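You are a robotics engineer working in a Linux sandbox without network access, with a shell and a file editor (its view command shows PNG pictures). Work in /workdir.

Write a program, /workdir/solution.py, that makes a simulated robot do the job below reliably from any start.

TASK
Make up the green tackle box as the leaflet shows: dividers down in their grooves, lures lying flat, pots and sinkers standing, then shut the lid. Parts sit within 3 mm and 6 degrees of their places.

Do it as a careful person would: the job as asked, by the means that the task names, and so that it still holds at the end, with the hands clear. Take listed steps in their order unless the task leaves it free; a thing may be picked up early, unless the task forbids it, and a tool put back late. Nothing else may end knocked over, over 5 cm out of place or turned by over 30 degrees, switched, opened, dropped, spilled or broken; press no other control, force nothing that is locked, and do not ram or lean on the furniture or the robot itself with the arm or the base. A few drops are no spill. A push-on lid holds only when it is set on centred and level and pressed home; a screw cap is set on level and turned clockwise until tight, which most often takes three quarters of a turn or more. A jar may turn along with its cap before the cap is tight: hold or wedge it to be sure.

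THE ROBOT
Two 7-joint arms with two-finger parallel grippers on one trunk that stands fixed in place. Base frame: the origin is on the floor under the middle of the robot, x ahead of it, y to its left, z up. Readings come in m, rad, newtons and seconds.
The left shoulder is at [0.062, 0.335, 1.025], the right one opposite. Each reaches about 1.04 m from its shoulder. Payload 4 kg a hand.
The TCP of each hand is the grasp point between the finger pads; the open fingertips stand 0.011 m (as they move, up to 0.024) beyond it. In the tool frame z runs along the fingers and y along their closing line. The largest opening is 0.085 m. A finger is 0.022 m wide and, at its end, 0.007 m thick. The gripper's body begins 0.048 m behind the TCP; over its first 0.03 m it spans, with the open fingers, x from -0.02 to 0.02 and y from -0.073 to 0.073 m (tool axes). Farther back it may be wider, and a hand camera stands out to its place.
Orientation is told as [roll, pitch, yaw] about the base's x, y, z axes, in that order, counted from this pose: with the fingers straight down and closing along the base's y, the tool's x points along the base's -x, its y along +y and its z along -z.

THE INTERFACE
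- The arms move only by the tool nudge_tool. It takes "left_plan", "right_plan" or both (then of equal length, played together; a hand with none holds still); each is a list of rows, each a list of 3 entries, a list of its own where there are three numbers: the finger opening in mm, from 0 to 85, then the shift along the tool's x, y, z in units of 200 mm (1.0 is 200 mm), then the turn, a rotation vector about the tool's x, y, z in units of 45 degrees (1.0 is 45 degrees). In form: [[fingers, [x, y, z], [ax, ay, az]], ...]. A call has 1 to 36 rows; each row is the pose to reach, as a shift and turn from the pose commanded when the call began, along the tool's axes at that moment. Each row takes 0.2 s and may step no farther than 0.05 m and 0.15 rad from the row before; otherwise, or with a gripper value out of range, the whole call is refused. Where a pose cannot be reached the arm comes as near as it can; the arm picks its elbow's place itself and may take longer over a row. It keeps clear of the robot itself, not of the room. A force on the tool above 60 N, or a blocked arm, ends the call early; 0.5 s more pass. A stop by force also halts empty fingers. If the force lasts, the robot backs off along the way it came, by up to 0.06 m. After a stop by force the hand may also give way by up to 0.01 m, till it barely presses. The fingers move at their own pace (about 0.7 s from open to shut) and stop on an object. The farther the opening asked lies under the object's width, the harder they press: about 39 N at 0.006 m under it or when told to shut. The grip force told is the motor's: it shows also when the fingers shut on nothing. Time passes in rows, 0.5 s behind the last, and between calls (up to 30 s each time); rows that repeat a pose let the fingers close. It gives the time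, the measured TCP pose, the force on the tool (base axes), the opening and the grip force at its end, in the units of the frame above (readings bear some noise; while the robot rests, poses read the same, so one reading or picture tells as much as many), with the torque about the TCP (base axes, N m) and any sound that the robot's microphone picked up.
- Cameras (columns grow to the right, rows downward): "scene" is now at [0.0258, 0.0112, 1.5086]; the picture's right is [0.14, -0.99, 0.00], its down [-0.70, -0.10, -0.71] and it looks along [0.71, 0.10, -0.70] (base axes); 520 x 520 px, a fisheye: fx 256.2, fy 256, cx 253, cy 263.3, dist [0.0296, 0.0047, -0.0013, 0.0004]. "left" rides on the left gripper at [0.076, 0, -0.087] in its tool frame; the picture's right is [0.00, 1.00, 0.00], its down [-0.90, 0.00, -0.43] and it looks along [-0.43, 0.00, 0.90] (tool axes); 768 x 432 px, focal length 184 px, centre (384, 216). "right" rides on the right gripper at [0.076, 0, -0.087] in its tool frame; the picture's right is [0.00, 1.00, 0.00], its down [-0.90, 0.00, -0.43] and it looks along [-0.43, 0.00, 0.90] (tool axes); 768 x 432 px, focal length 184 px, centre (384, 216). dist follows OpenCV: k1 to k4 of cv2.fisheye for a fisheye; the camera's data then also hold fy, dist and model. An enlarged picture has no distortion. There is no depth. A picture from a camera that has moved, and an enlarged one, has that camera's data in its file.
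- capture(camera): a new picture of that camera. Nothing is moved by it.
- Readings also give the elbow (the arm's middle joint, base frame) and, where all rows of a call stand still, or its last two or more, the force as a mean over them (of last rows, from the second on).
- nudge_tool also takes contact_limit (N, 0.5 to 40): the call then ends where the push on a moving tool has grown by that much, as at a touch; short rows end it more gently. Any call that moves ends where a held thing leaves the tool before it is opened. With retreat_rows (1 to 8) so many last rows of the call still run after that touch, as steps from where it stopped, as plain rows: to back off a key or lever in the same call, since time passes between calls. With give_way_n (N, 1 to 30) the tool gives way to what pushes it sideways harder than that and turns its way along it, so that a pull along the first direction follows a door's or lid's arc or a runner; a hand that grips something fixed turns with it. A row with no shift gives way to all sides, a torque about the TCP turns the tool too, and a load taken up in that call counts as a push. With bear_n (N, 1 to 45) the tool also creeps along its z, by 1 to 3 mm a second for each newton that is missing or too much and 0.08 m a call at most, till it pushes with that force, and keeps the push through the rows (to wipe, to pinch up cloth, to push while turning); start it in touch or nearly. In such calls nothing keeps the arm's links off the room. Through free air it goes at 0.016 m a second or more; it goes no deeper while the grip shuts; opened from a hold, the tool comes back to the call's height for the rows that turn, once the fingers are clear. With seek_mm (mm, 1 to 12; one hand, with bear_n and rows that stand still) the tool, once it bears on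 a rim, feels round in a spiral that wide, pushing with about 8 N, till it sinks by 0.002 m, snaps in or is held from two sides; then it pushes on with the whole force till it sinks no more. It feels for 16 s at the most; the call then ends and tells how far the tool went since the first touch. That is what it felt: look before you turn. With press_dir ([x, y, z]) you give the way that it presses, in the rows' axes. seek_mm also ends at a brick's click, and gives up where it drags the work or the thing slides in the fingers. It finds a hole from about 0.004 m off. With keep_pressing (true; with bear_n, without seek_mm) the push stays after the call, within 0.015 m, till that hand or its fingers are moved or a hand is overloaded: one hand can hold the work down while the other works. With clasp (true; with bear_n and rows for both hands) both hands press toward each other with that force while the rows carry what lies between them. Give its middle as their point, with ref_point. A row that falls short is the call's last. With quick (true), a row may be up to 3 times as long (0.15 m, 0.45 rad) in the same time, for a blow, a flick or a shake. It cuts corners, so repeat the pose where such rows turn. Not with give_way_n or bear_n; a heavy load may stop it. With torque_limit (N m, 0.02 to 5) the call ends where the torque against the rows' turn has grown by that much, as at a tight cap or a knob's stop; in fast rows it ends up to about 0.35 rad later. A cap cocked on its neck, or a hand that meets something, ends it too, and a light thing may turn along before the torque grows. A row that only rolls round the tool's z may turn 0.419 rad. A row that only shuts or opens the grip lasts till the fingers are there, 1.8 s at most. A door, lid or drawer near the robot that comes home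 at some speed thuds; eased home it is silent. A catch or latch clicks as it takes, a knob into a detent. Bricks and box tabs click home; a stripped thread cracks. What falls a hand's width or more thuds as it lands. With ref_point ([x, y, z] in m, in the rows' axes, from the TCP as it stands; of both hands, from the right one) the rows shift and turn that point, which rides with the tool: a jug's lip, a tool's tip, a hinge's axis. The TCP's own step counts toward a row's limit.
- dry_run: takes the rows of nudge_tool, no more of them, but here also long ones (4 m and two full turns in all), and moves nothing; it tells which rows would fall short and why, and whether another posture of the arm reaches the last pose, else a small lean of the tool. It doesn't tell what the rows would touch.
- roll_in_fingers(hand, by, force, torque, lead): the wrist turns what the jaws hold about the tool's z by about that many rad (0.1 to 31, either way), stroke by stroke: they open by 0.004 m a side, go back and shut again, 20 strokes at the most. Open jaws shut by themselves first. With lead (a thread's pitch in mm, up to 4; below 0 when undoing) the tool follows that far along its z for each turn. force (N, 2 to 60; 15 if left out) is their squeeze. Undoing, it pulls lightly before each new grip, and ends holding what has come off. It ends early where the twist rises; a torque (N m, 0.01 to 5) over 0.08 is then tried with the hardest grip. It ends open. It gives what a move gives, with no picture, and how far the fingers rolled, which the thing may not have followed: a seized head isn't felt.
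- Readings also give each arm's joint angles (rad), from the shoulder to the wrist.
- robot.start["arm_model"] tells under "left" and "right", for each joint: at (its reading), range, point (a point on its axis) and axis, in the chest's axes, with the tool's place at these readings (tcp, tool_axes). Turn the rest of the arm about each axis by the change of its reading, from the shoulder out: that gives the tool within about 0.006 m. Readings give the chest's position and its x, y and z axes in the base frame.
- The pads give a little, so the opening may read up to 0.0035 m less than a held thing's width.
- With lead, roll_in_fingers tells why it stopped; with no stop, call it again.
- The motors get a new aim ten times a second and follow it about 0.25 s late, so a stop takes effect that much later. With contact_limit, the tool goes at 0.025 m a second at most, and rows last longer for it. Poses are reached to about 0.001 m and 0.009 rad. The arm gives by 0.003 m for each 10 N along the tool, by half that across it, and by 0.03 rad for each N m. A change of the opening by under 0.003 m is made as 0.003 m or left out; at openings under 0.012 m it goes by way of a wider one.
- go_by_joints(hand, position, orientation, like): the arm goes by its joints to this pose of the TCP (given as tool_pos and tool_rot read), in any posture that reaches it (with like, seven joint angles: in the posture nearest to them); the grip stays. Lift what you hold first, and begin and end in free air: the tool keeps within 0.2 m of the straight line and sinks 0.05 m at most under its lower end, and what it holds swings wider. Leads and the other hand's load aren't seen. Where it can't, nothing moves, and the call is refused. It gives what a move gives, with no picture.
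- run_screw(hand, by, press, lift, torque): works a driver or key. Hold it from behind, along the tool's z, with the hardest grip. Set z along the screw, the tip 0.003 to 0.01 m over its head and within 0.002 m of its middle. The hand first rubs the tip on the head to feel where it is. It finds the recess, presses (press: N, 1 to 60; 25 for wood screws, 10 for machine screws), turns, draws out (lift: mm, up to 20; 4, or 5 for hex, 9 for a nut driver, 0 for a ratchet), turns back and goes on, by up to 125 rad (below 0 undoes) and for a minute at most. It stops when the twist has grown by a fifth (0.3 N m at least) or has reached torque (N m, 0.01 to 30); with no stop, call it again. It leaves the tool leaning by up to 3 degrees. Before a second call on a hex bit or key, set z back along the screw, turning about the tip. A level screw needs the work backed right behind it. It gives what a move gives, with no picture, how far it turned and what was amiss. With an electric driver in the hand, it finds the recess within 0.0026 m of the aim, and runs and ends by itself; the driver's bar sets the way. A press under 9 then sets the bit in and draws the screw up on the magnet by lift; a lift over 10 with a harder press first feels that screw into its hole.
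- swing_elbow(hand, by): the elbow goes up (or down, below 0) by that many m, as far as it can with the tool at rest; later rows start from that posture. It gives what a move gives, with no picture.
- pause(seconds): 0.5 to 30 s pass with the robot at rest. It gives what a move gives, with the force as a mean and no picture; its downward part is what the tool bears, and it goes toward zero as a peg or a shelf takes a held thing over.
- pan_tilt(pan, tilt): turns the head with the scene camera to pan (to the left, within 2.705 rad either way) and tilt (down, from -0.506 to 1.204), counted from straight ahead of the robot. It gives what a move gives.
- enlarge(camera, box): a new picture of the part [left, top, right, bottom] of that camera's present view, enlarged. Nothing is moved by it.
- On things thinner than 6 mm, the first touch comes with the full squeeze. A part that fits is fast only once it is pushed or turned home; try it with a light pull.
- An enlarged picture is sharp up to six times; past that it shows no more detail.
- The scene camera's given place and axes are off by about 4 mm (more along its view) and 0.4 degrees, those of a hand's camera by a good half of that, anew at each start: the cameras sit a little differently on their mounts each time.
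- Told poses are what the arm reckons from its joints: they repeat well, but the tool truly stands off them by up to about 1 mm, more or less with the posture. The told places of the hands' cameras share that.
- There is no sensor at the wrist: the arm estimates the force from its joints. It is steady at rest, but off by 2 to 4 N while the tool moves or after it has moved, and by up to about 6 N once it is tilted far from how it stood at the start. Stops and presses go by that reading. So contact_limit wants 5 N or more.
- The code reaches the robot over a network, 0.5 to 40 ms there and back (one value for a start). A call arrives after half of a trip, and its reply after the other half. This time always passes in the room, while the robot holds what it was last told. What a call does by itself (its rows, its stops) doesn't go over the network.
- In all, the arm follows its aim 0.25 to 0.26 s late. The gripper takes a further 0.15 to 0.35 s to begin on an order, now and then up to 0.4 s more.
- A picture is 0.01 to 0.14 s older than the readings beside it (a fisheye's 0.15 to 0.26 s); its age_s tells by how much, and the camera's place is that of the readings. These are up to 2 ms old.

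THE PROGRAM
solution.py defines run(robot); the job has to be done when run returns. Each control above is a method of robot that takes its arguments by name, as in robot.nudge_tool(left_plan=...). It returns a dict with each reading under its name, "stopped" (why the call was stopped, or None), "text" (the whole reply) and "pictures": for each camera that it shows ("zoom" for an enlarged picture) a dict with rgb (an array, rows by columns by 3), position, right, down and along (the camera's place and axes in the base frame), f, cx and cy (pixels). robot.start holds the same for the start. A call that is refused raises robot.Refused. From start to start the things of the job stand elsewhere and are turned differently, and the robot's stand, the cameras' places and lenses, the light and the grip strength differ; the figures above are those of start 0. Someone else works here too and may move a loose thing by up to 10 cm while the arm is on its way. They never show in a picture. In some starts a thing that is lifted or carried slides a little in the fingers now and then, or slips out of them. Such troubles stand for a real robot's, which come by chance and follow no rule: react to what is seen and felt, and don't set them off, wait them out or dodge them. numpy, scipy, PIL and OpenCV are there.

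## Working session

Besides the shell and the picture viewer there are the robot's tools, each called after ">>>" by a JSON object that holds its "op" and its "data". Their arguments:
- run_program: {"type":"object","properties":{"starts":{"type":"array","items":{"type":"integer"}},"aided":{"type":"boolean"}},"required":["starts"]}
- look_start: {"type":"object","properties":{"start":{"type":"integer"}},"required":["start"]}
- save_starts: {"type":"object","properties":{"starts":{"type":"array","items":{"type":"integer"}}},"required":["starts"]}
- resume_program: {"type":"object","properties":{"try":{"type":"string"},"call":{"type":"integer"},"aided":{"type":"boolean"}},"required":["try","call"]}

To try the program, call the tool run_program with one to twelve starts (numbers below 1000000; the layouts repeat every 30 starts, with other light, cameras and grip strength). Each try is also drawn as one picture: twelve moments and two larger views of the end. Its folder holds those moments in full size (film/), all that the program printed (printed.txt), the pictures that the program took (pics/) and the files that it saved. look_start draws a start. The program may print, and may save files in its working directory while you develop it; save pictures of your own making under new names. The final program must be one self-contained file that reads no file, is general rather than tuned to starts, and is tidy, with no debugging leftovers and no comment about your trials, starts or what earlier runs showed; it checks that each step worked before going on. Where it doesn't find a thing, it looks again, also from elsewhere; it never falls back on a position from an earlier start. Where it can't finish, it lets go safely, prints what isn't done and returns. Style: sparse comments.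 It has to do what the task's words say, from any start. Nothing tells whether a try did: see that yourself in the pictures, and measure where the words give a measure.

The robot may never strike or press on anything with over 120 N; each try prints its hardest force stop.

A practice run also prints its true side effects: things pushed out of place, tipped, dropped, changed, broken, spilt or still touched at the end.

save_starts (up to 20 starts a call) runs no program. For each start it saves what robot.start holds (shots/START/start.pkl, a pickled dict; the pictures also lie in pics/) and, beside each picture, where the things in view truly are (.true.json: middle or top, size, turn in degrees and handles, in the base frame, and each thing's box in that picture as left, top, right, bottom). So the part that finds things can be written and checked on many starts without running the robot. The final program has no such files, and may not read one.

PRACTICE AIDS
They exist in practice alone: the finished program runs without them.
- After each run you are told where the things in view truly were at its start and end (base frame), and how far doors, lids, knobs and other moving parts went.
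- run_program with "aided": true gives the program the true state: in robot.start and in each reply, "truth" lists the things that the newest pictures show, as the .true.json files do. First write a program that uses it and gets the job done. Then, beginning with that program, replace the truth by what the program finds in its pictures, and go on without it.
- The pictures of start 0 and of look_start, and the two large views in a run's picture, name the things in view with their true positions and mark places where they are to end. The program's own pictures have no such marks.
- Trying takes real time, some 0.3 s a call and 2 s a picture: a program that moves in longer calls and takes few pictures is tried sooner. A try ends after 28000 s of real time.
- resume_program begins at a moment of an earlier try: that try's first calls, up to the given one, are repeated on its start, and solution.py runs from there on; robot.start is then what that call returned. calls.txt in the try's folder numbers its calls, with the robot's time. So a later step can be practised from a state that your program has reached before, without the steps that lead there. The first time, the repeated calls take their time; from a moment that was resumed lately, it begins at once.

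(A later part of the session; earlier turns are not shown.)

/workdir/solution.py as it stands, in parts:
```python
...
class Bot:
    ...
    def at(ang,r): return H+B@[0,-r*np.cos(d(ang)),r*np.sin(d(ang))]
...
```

View /workdir/v.png

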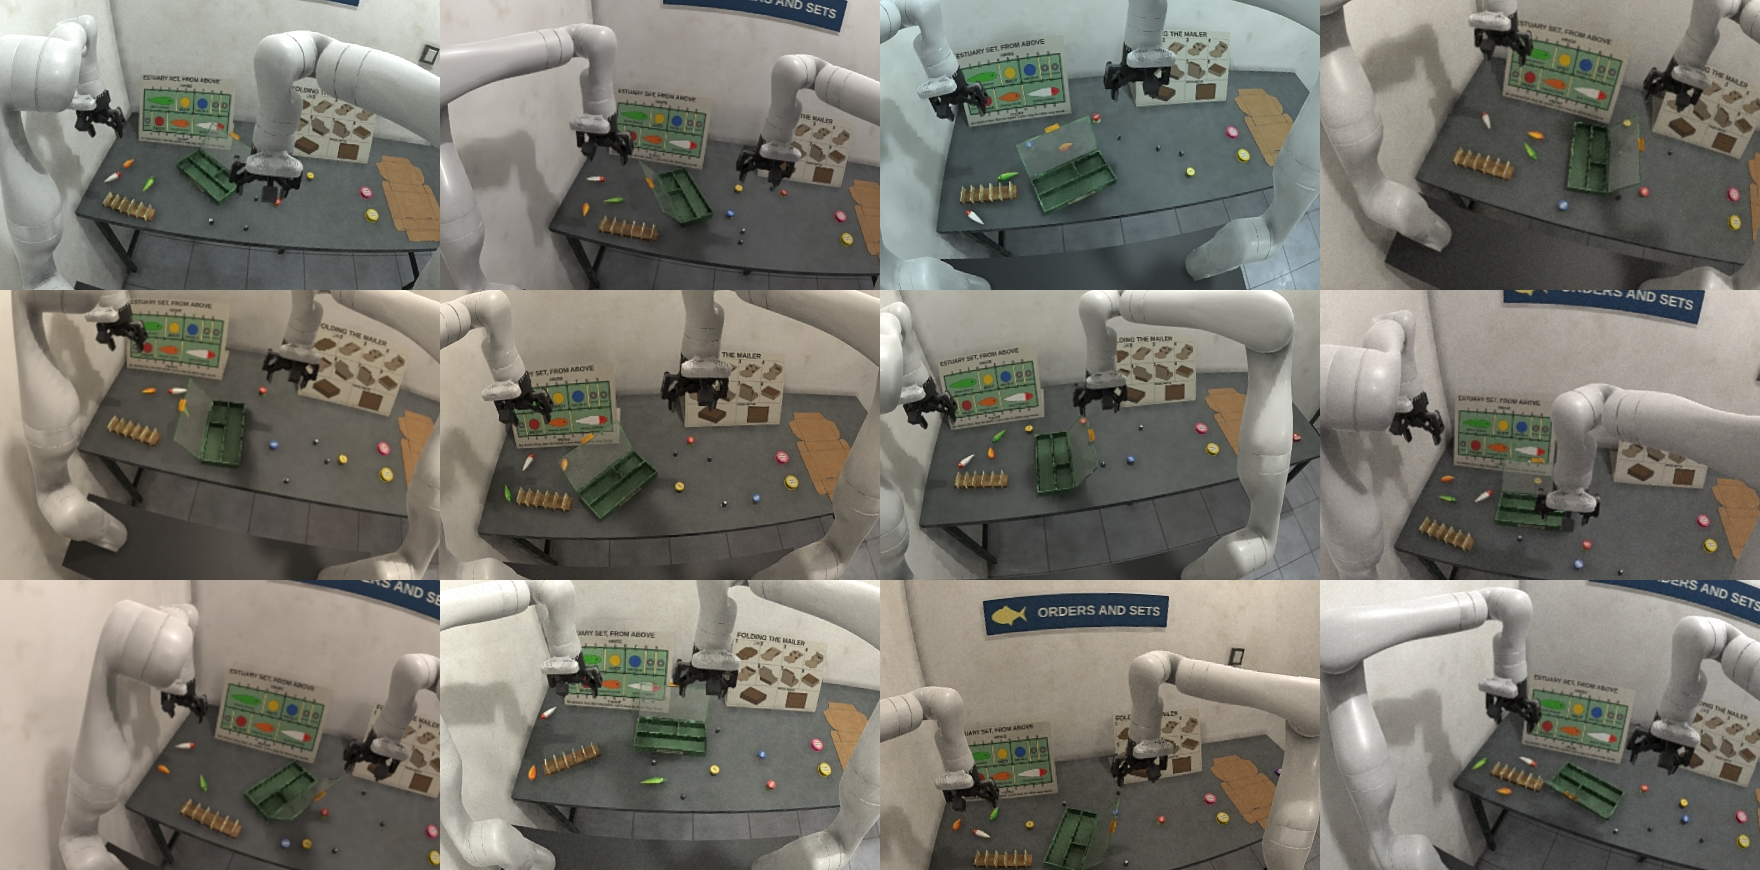

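```bash
mkdir -p /workdir/src && cd /workdir && cat > src/a_base.py <<'E'
"""Makes up the green tackle box as its leaflet shows and shuts the lid."""
import itertools

import cv2
import numpy as np
from scipy import ndimage
from scipy.spatial.transform import Rotation

MM = 1e-3
DEG = np.pi / 180
HANDS = ("left", "right")
X, Y, Z = np.eye(3)
DOWN = np.diag([-1.0, 1.0, -1.0])
TABLE = 0.74


# ---------------------------------------------------------------- geometry

def turn(vector):
    return Rotation.from_rotvec(vector).as_matrix()


def pose(place=(0, 0, 0), rot=np.eye(3)):
    T = np.eye(4)
    T[:3, :3], T[:3, 3] = rot, place
    return T


def inverse(T):
    return pose(-T[:3, :3].T @ T[:3, 3], T[:3, :3].T)


def apply(T, points):
    return np.asarray(points) @ T[:3, :3].T + T[:3, 3]


def shifted(T, by):
    return pose(T[:3, 3] + by, T[:3, :3])


def flat_pose(x, y, yaw=0.0, z=TABLE):
    return pose((x, y, z), turn(Z * yaw))


def yaw_of(T):
    return np.arctan2(T[1, 0], T[0, 0])


def apart(A, B):
    """Distance and angle between two poses."""
    return (np.linalg.norm(A[:3, 3] - B[:3, 3]),
            Rotation.from_matrix(A[:3, :3].T @ B[:3, :3]).magnitude())


def unit(v):
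    return v / (np.linalg.norm(v, axis=-1, keepdims=True) + 1e-12)


def grid(*axes):
    return np.stack(np.meshgrid(*axes, indexing="ij"), -1).reshape(-1, len(axes))


# A block is a row of 16 numbers: centre, half sizes, axes, and the room to keep round it.

def block(x, y, z, room=0.0):
    """A block from its extents in mm."""
    ends = np.sort(np.array([x, y, z], float), axis=1) * MM
    return np.concatenate([ends.mean(1), np.diff(ends)[:, 0] / 2, np.eye(3).ravel(), [room * MM]])


def placed(T, blocks):
    """The blocks at one pose, or at each of a stack of poses."""
    blocks = np.asarray(blocks).reshape(-1, 16)
    R, t = T[..., None, :3, :3], T[..., None, :3, 3]
    out = np.broadcast_to(blocks, T.shape[:-2] + blocks.shape).copy()
    out[..., :3] = (R @ blocks[:, :3, None])[..., 0] + t
    out[..., 6:15] = (R @ blocks[:, 6:15].reshape(-1, 3, 3)).reshape(out.shape[:-1] + (9,))
    return out


def rods(a, b, radius):
    along = unit(b - a)
    side = unit(np.cross(along, Y + 1e-3 * X))
    axes = np.stack([side, np.cross(along, side), along], -1).reshape(a.shape[:-1] + (9,))
    half = np.linalg.norm(b - a, axis=-1, keepdims=True) / 2 * Z
    return np.concatenate([(a + b) / 2, half, axes, np.full(a.shape[:-1] + (1,), radius)], -1)


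def clearance(moving, fixed, enough=0.03):
    """Least gap to the fixed blocks for each set in moving (sets, blocks, 16), by separating axes."""
    gaps = np.full(len(moving), enough)
    a = moving.reshape(-1, 16)
    Rf = fixed[:, 6:15].reshape(-1, 3, 3)
    local = (a[:, :3] @ Rf.transpose(1, 0, 2).reshape(3, -1)).reshape(len(a), -1, 3)
    local = np.abs(local - np.einsum("ni,nij->nj", fixed[:, :3], Rf)) - fixed[:, 3:6]
    bound = (np.linalg.norm(a[:, 3:6], axis=1) + a[:, 15])[:, None] + fixed[:, 15] + enough
    i, j = np.nonzero((np.maximum(local, 0) ** 2).sum(2) < bound ** 2)
    Ra = a[i, 6:15].reshape(-1, 3, 3).transpose(0, 2, 1)
    R, t = Ra @ Rf[j], (Ra @ (fixed[j, :3] - a[i, :3])[..., None])[..., 0]
    S, ha, hb = np.abs(R), a[i, 3:6], fixed[j, 3:6]
    on_a = np.abs(t) - ha - np.einsum("nij,nj->ni", S, hb)
    on_b = np.abs(np.einsum("ni,nij->nj", t, R)) - hb - np.einsum("ni,nij->nj", ha, S)
    p, q = [1, 2, 0], [2, 0, 1]
    crossed = (np.abs(t[:, q, None] * R[:, p] - t[:, p, None] * R[:, q])
               - ha[:, p, None] * S[:, q] - ha[:, q, None] * S[:, p]
               - hb[:, None, p] * S[:, :, q] - hb[:, None, q] * S[:, :, p])
    sine = np.sqrt(np.maximum(1 - R ** 2, 1e-6))
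    crossed = np.where(sine > 0.05, crossed / sine, -1).reshape(-1, 9)
    gap = np.hstack([on_a, on_b, crossed]).max(1) - a[i, 15] - fixed[j, 15]
    np.minimum.at(gaps, i // moving.shape[1], gap)
    return gaps


def hidden(eye, points, blocks):
    """Which points lie behind one of the blocks."""
    R = blocks[:, 6:15].reshape(-1, 3, 3)
    start = np.einsum("ni,nij->nj", eye - blocks[:, :3], R)
    step = np.einsum("pi,nij->pnj", points - eye, R) + 1e-12
    a, b = (-blocks[:, 3:6] - start) / step, (blocks[:, 3:6] - start) / step
    enter, leave = np.minimum(a, b).max(2), np.maximum(a, b).min(2)
    own = 1 - 1.5 * MM / np.linalg.norm(points - eye, axis=1)
    return ((enter < leave) & (enter > 0.01) & (enter < own[:, None])).any(1)
E
cat > src/b_arm.py <<'E'


# ---------------------------------------------------------------- the arms

CAMERA = pose((0.076, 0, -0.087), np.array([[0, 1, 0], [-0.903, 0, -0.43], [-0.43, 0, 0.903]]).T)
PARKED = np.array([0.0, 0.05, 0.0, 1.55, 0.0, 1.54, 0.0])


def tip_depth(opening):
    """How far the fingertips stand beyond the TCP; both in mm."""
    return float(np.interp(opening, [0, 10, 30, 50, 70, 85], [24.4, 24.3, 23.5, 21.5, 17, 11.5]))


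def gripper(opening):
    w, tip = opening / 2, tip_depth(opening)
    wide = np.interp(opening, [0, 30, 50], [62, 67, 69])
    parts = []
    for s in (-1, 1):
        parts += [block((-11, 11), (s * w, s * (w + 6.5)), (tip - 37.5, tip)),
                  block((-7.5, 7.5), (s * w, s * (w + 13)), (tip - 48, tip - 6)),
                  block((-14, 14), (s * w, s * (w + 21)), (tip - 48, tip - 32), 1),
                  block((-20, 20), (0, s * (w + 31)), (tip - 66, tip - 42), 3)]
    return np.array(parts + [
        block((-20, 20), (-wide, wide), (-94, tip - 80), 3),
        block((-20, 20), (-wide + 13, wide - 13), (-94, tip - 66), 3),
        block((-38, 38), (-42, 42), (-240, -70), 3),
        block((-54, -30), (-30, 30), (-121, -78), 3),
        block((63, 97), (-16, 16), (-116, -79), 3),
        block((0, 75), (-46, 46), (-176, -123), 3)])


class Chain:
    """Kinematics of one arm, for many postures at once."""

    def __init__(self, start, hand):
        model = start["arm_model"][hand]
        axes, chest = np.array(start["chest axes"]), np.array(start["chest position"])
        self.zero, self.limits = np.array(model["at"]), np.array(model["range"])
        self.points = np.array(model["point"]) @ axes + chest
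        self.axes = unit(np.array(model["axis"]) @ axes)
        self.tool = pose(np.array(model["tcp"]) @ axes + chest, (np.array(model["tool_axes"]) @ axes).T)
        self.skews = [np.cross(np.eye(3), axis) for axis in self.axes]

    def forward(self, q):
        """Tool poses, joint points and joint axes."""
        q = np.atleast_2d(q) - self.zero
        R, t = np.tile(np.eye(3), (len(q), 1, 1)), np.zeros((len(q), 3))
        points, axes = [], []
        for K, point, axis, angle in zip(self.skews, self.points, self.axes, q.T[..., None, None]):
            points.append(R @ point + t)
            axes.append(R @ axis)
            R = R @ (np.eye(3) + np.sin(angle) * K + (1 - np.cos(angle)) * (K @ K))
            t = points[-1] - R @ point
        T = np.tile(np.eye(4), (len(q), 1, 1))
        T[:, :3, :3], T[:, :3, 3] = R, t
        return T @ self.tool, np.stack(points, 1), np.stack(axes, 1)

    def solve(self, T, swivel, guess=None):
        """Postures for the poses T with the third joint at swivel, and whether each is sound."""
        place, pointing = T[:, :3, 3], T[:, :3, 2]
        if guess is None:
            q = np.tile([0, 0.7, 0, 1.4, 0, 1.1, 0.0], (len(T), 1))
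            wrist = place - 0.31 * pointing - self.points[1]
            q[:, 0] = self.axes[0, 2] * np.arctan2(wrist[:, 1], wrist[:, 0]) + 0.5 * swivel
        else:
            q = guess.copy()
        q[:, 2] = swivel
        free = [0, 1, 3, 4, 5]
        for _ in range(14 if guess is None else 6):
            now, points, axes = self.forward(q)
            z = now[:, None, :3, 2]
            miss = np.hstack([place - now[:, :3, 3], 0.3 * np.cross(z[:, 0], pointing)])
            J = np.concatenate([np.cross(axes, now[:, None, :3, 3] - points),
                                0.3 * (axes - z * (axes * z).sum(2, keepdims=True))], 2)[:, free]
            step = np.linalg.solve(J @ J.transpose(0, 2, 1) + 1e-4 * np.eye(5), J @ miss[..., None])[..., 0]
            q[:, free] += step * np.minimum(1, 0.5 / (np.abs(step).max(1, keepdims=True) + 1e-9))
            q[:, 3] = np.maximum(q[:, 3], 0.15)
        have, want = now[:, :3, 0], T[:, :3, 0]
        q[:, 6] += np.arctan2((np.cross(have, want) * axes[:, 6]).sum(1), (have * want).sum(1))
        q[:, 6] = (q[:, 6] + np.pi) % (2 * np.pi) - np.pi
        inside = ((q > self.limits[:, 0] + 0.08) & (q < self.limits[:, 1] - 0.08)).all(1)
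        return q, inside & (np.linalg.norm(miss, axis=1) < 1.5 * MM)

    def links(self, q):
        T, points, _ = self.forward(q)
        flange = T[:, :3, 3] - 0.2 * T[:, :3, 2]
        line = np.stack([points[:, 1], points[:, 3], points[:, 5], flange], 1)
        return T, rods(line[:, :-1], line[:, 1:], 0.052)
E
cat > build.py <<'E'
import sys
parts=sys.argv[1:]
open('/workdir/solution.py','w').write(''.join(open(p if '/' in p else f'/workdir/src/{p}.py').read() for p in parts))
E
mkdir -p exp && cat > exp/survey.py <<'E'

import pickle
def fish(p,P):
    d=np.asarray(P,float)-p['position']; x,y,z=d@p['right'],d@p['down'],d@p['along']
    r=np.hypot(x,y); t=np.arctan2(r,z); k=p['dist']; s=t*(1+k[0]*t**2+k[1]*t**4)/r
    return np.array([p['cx']+p['f']*x*s,p['cy']+p['fy']*y*s])
def run(robot):
    log=[]; last=[robot.start]
    def keep(r,tag):
        p=dict(list(r['pictures'].values())[0]); p['rgb']=cv2.imencode('.png',p['rgb'])[1]
        log.append(dict(pic=p,tag=tag,read={k:v for k,v in last[0].items() if k not in('pictures','text')},truth=r.get('truth')))
        return p
    for h in HANDS:
        c=Chain(robot.start,h); q=PARKED.copy(); q[6]=np.sign(robot.start[h+'_joint angles'][6])*1.6
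        T=c.forward(q)[0][0]
        last[0]=robot.go_by_joints(hand=h,position=T[:3,3].tolist(),orientation=Rotation.from_matrix(T[:3,:3]@DOWN).as_euler('xyz').tolist(),like=q.tolist())
    last[0]=robot.pan_tilt(pan=0,tilt=0.9)
    p=keep(robot.capture(camera='scene'),'scene')
    for x in (0.36,0.72):
        for y in (0.38,0,-0.38):
            u,v=fish(p,[x,y,0.74]); hw=70 if x<0.5 else 62
            keep(robot.enlarge(camera='scene',box=[int(u-hw),int(v-hw),int(u+hw),int(v+hw)]),'tile')
    for w,half in((85,112),(20,64)):
        last[0]=robot.nudge_tool(left_plan=[[w,[0,0,0],[0,0,0]]],right_plan=[[w,[0,0,0],[0,0,0]]])
        for h in HANDS:
            v=255 if w>50 else 250
            keep(robot.enlarge(camera=h,box=[384-half,v-half*9//16,384+half,v+half*9//16]),'fingers '+h)
    pickle.dump(log,open('log.pkl','wb'))
E
python build.py a_base b_arm exp/survey.py && python - <<'E'
import sys; sys.path.insert(0,'/workdir')
from solution import *
import geo
s=geo.start(9)
for h in HANDS:
    c=Chain(s,h); T,P,A=c.forward(PARKED); print(T[0].round(3),P[0].round(3)); print(c.forward(s[h+'_joint angles'])[0][0].round(3), c.solve(c.forward(s[h+'_joint angles'])[0],np.array([s[h+'_joint angles'][2]])), s[h+'_joint angles'])
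E
```

```text
[[ 1.     0.     0.002  0.396]
 [ 0.    -1.     0.     0.329]
 [ 0.002 -0.    -1.     1.126]
 [ 0.     0.     0.     1.   ]] [[0.06  0.33  0.896]
 [0.06  0.335 1.025]
 [0.07  0.342 1.235]
 [0.081 0.335 1.445]
 [0.289 0.329 1.439]
 [0.395 0.329 1.436]
 [0.395 0.329 1.268]]
[[-1.000e+00 -1.000e-03  0.000e+00  4.680e-01]
 [-1.000e-03  1.000e+00  1.000e-03  2.760e-01]
 [-0.000e+00  1.000e-03 -1.000e+00  1.081e+00]
 [ 0.000e+00  0.000e+00  0.000e+00  1.000e+00]] (array([[-0.24093161,  0.28100007, -0.503     ,  1.45199999,  0.13600004,
         1.44300001,  2.87793161]]), array([ True])) [-0.241, 0.281, -0.503, 1.452, 0.136, 1.443, 2.878]
[[ 1.     0.     0.002  0.396]
 [ 0.    -1.     0.    -0.329]
 [ 0.002 -0.    -1.     1.126]
 [ 0.     0.     0.     1.   ]] [[ 0.06  -0.33   0.896]
 [ 0.06  -0.335  1.025]
 [ 0.071 -0.342  1.235]
 [ 0.081 -0.335  1.445]
 [ 0.29  -0.329  1.439]
 [ 0.395 -0.329  1.436]
 [ 0.396 -0.329  1.268]]
[[-1.000e+00 -3.000e-03 -2.000e-03  5.240e-01]
 [-3.000e-03  1.000e+00  1.000e-03 -1.440e-01]
 [ 2.000e-03  1.000e-03 -1.000e+00  1.022e+00]
 [ 0.000e+00  0.000e+00  0.000e+00  1.000e+00]] (array([[ 0.00889206,  0.55724424, -0.648     ,  1.29461238,  0.32812424,
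         1.39616988,  2.50520965]]), array([ True])) [0.009, 0.557, -0.648, 1.295, 0.328, 1.396, 2.505]
```

```bash
cd /workdir && sed -i 's/PARKED = np.array(\[0.0, 0.05, 0.0, 1.55, 0.0, 1.54, 0.0\])/PARKED = np.array([0.0, 0.0, 0.0, 1.45, 0.0, 1.6, 0.0])/' src/b_arm.py && python build.py a_base b_arm exp/survey.py
```

```text
(no output)
```

>>> {"op": "run_program", "data": {"starts": [0,19], "aided": true}}

```text
start 0: the program ran to its end; ended at 10 s after 16 calls; force stops 0; side effects: none; picture: runs/012_start0/film.png
truly, at the start (base frame, m): green tackle box middle [0.657, 0.117, 0.757], turned -129.0 degrees; box divider middle [0.478, 0.464, 0.761], turned -98.0 degrees; box divider middle [0.473, 0.43, 0.761], turned -98.0 degrees; box divider middle [0.468, 0.397, 0.761], turned -98.0 degrees; box divider middle [0.463, 0.363, 0.761], turned -98.0 degrees; box divider middle [0.459, 0.329, 0.761], turned -98.0 degrees; box divider middle [0.454, 0.296, 0.761], turned -98.0 degrees; green minnow lure middle [0.586, 0.337, 0.748], turned -15.0 degrees; white popper lure middle [0.591, 0.497, 0.748], turned -43.0 degrees; orange crank lure middle [0.677, 0.458, 0.748], turned 148.0 degrees; yellow shot pot middle [0.708, -0.286, 0.753], turned -88.0 degrees; blue swivel pot middle [0.699, -0.2, 0.753], turned 10.0 degrees; red bead pot middle [0.566, -0.145, 0.753], turned -104.0 degrees; bell sinker middle [0.462, 0.075, 0.753], turned 171.0 degrees; bell sinker middle [0.455, -0.043, 0.753], turned 18.0 degrees; bell sinker middle [0.58, -0.071, 0.753], turned 3.0 degrees
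truly, at the end (base frame, m): green tackle box middle [0.657, 0.117, 0.757], turned -129.0 degrees; box divider middle [0.478, 0.464, 0.761], turned -98.0 degrees; box divider middle [0.473, 0.43, 0.761], turned -98.0 degrees; box divider middle [0.468, 0.397, 0.761], turned -98.0 degrees; box divider middle [0.463, 0.363, 0.761], turned -98.0 degrees; box divider middle [0.459, 0.329, 0.761], turned -98.0 degrees; box divider middle [0.454, 0.296, 0.761], turned -98.0 degrees; green minnow lure middle [0.586, 0.337, 0.748], turned -15.0 degrees; white popper lure middle [0.591, 0.497, 0.748], turned -43.0 degrees; orange crank lure middle [0.677, 0.458, 0.748], turned 148.0 degrees; yellow shot pot middle [0.708, -0.286, 0.753], turned -88.0 degrees; blue swivel pot middle [0.699, -0.2, 0.753], turned 10.0 degrees; red bead pot middle [0.566, -0.145, 0.753], turned -104.0 degrees; bell sinker middle [0.462, 0.075, 0.753], turned 171.0 degrees; bell sinker middle [0.455, -0.043, 0.753], turned 18.0 degrees; bell sinker middle [0.58, -0.071, 0.753], turned 3.0 degrees

start 19: the program ran to its end; ended at 12 s after 16 calls; force stops 0; side effects: none; picture: runs/012_start19/film.png
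truly, at the start (base frame, m): green tackle box middle [0.639, -0.026, 0.757], turned 77.0 degrees; box divider middle [0.512, 0.347, 0.761], turned -83.0 degrees; box divider middle [0.516, 0.313, 0.761], turned -83.0 degrees; box divider middle [0.52, 0.28, 0.761], turned -83.0 degrees; box divider middle [0.524, 0.246, 0.761], turned -83.0 degrees; box divider middle [0.528, 0.212, 0.761], turned -83.0 degrees; box divider middle [0.532, 0.178, 0.761], turned -83.0 degrees; green minnow lure middle [0.482, -0.006, 0.748], turned 177.0 degrees; white popper lure middle [0.822, -0.04, 0.748], turned 83.0 degrees; orange crank lure middle [0.705, 0.222, 0.748], turned 59.0 degrees; yellow shot pot middle [0.462, -0.141, 0.753], turned -125.0 degrees; blue swivel pot middle [0.797, -0.158, 0.753], turned -156.0 degrees; red bead pot middle [0.522, -0.297, 0.753], turned -31.0 degrees; bell sinker middle [0.63, -0.284, 0.753], turned 152.0 degrees; bell sinker middle [0.746, -0.365, 0.753], turned 77.0 degrees; bell sinker middle [0.452, -0.058, 0.753], turned -75.0 degrees
truly, at the end (base frame, m): green tackle box middle [0.639, -0.026, 0.757], turned 77.0 degrees; box divider middle [0.512, 0.347, 0.761], turned -83.0 degrees; box divider middle [0.516, 0.313, 0.761], turned -83.0 degrees; box divider middle [0.52, 0.28, 0.761], turned -83.0 degrees; box divider middle [0.524, 0.246, 0.761], turned -83.0 degrees; box divider middle [0.528, 0.212, 0.761], turned -83.0 degrees; box divider middle [0.532, 0.178, 0.761], turned -83.0 degrees; green minnow lure middle [0.482, -0.006, 0.748], turned 177.0 degrees; white popper lure middle [0.822, -0.04, 0.748], turned 83.0 degrees; orange crank lure middle [0.705, 0.222, 0.748], turned 59.0 degrees; yellow shot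 pot middle [0.462, -0.141, 0.753], turned -125.0 degrees; blue swivel pot middle [0.797, -0.158, 0.753], turned -156.0 degrees; red bead pot middle [0.522, -0.297, 0.753], turned -31.0 degrees; bell sinker middle [0.63, -0.284, 0.753], turned 152.0 degrees; bell sinker middle [0.746, -0.365, 0.753], turned 77.0 degrees; bell sinker middle [0.452, -0.058, 0.753], turned -75.0 degrees
```

```bash
cd /workdir && cat > dat.py <<'E'
import pickle,cv2,numpy as np
def load(r):
    L=pickle.load(open(f'/workdir/runs/{r}/log.pkl','rb'))
    for e in L:
        if 'pic' in e: e['pic']['rgb']=cv2.imdecode(e['pic']['rgb'],1)
    return L
def mont(ims,cols,out='/workdir/v.png',scale=1):
    h=max(i.shape[0] for i in ims); w=max(i.shape[1] for i in ims); rows=-(-len(ims)//cols)
    M=np.zeros((h*rows,w*cols,3),np.uint8)
    for k,i in enumerate(ims):
        if i.ndim==2: i=np.dstack([i]*3)
        M[k//cols*h:k//cols*h+i.shape[0],k%cols*w:k%cols*w+i.shape[1]]=np.clip(i,0,255)
    if scale!=1: M=cv2.resize(M,None,fx=scale,fy=scale,interpolation=cv2.INTER_AREA)
    cv2.imwrite(out,M[...,::-1])
E
python - <<'E'
from dat import *
L=load('012_start19')
print([(e['tag'],round(e['pic']['f'])) for e in L])
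mont([e['pic']['rgb'] for e in [L[i] for i in (4,5,6,1,2,3)]],3)
mont([e['pic']['rgb'] for e in L[7:]],2,'/workdir/v2.png')
E
```

```text
[('scene', 256), ('tile', 679), ('tile', 850), ('tile', 682), ('tile', 892), ('tile', 1022), ('tile', 898), ('fingers left', 629), ('fingers right', 629), ('fingers left', 1101), ('fingers right', 1101)]
```

View /workdir/v.png

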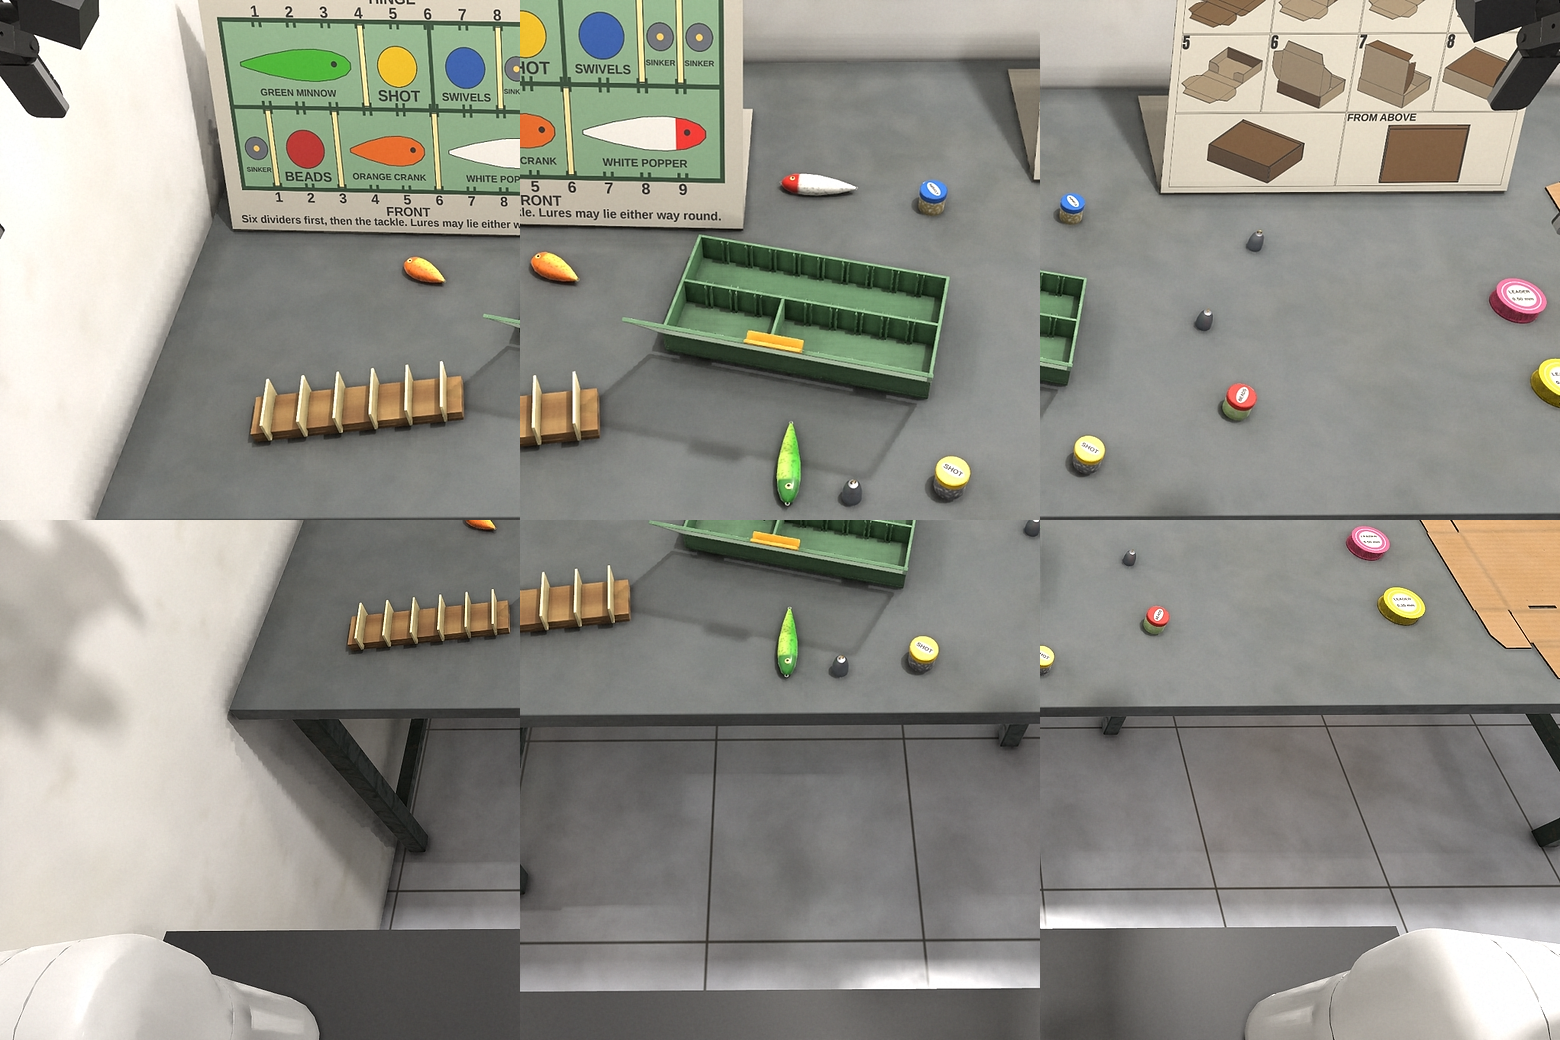

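View /workdir/v2.png

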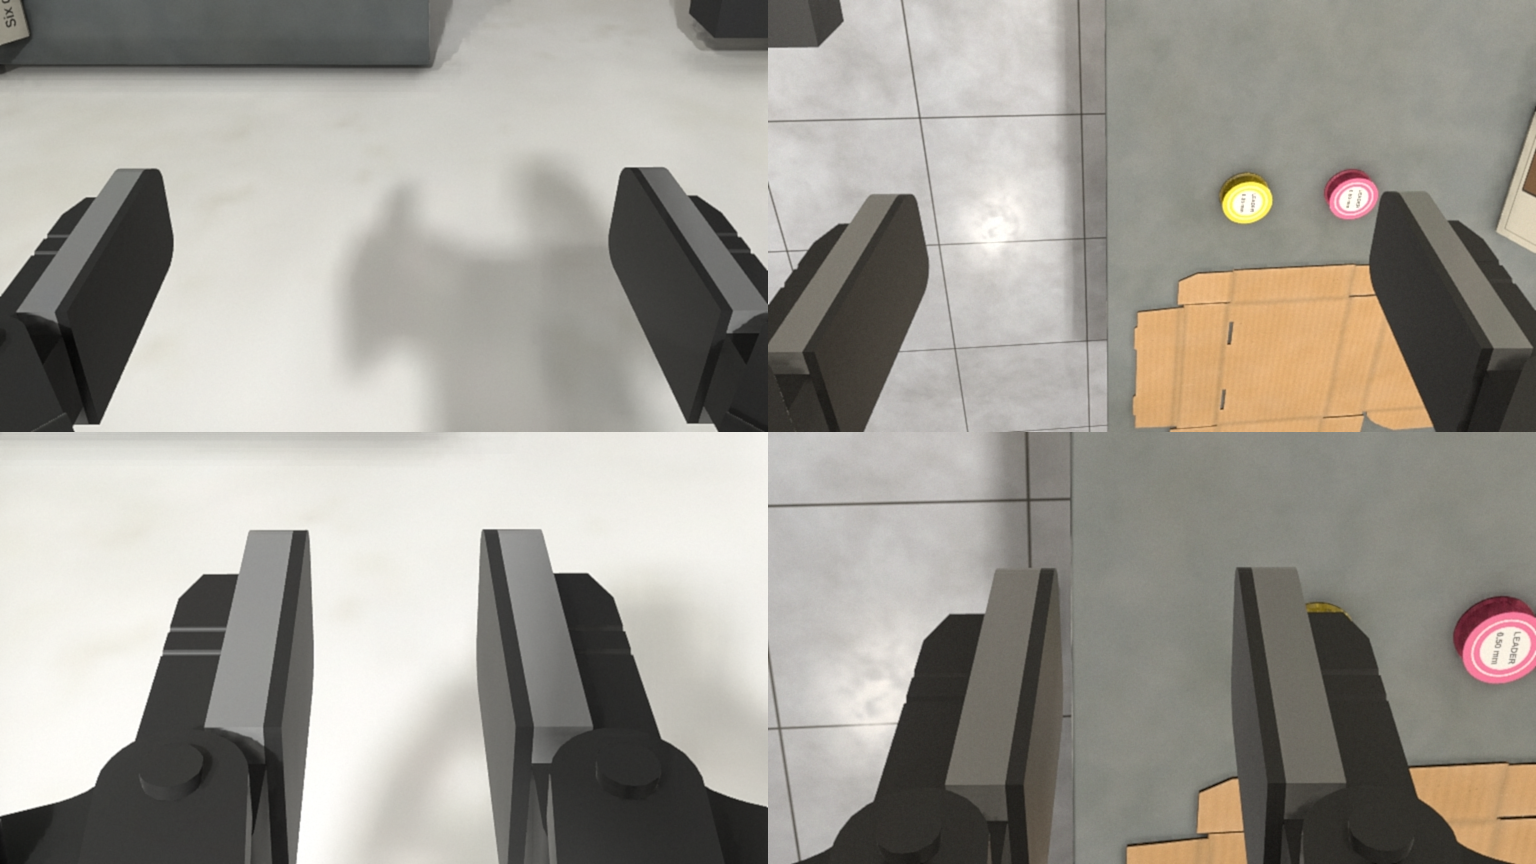

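```bash
cd /workdir && sed -i 's/for x in (0.36,0.72):/for x in (0.38,0.72):/; s/for y in (0.38,0,-0.38):/for y in (0.36,0,-0.36):/; s/hw=70 if x<0.5 else 62/hw=64 if x<0.5 else 56/' exp/survey.py && python build.py a_base b_arm exp/survey.py
```

```text
(no output)
```

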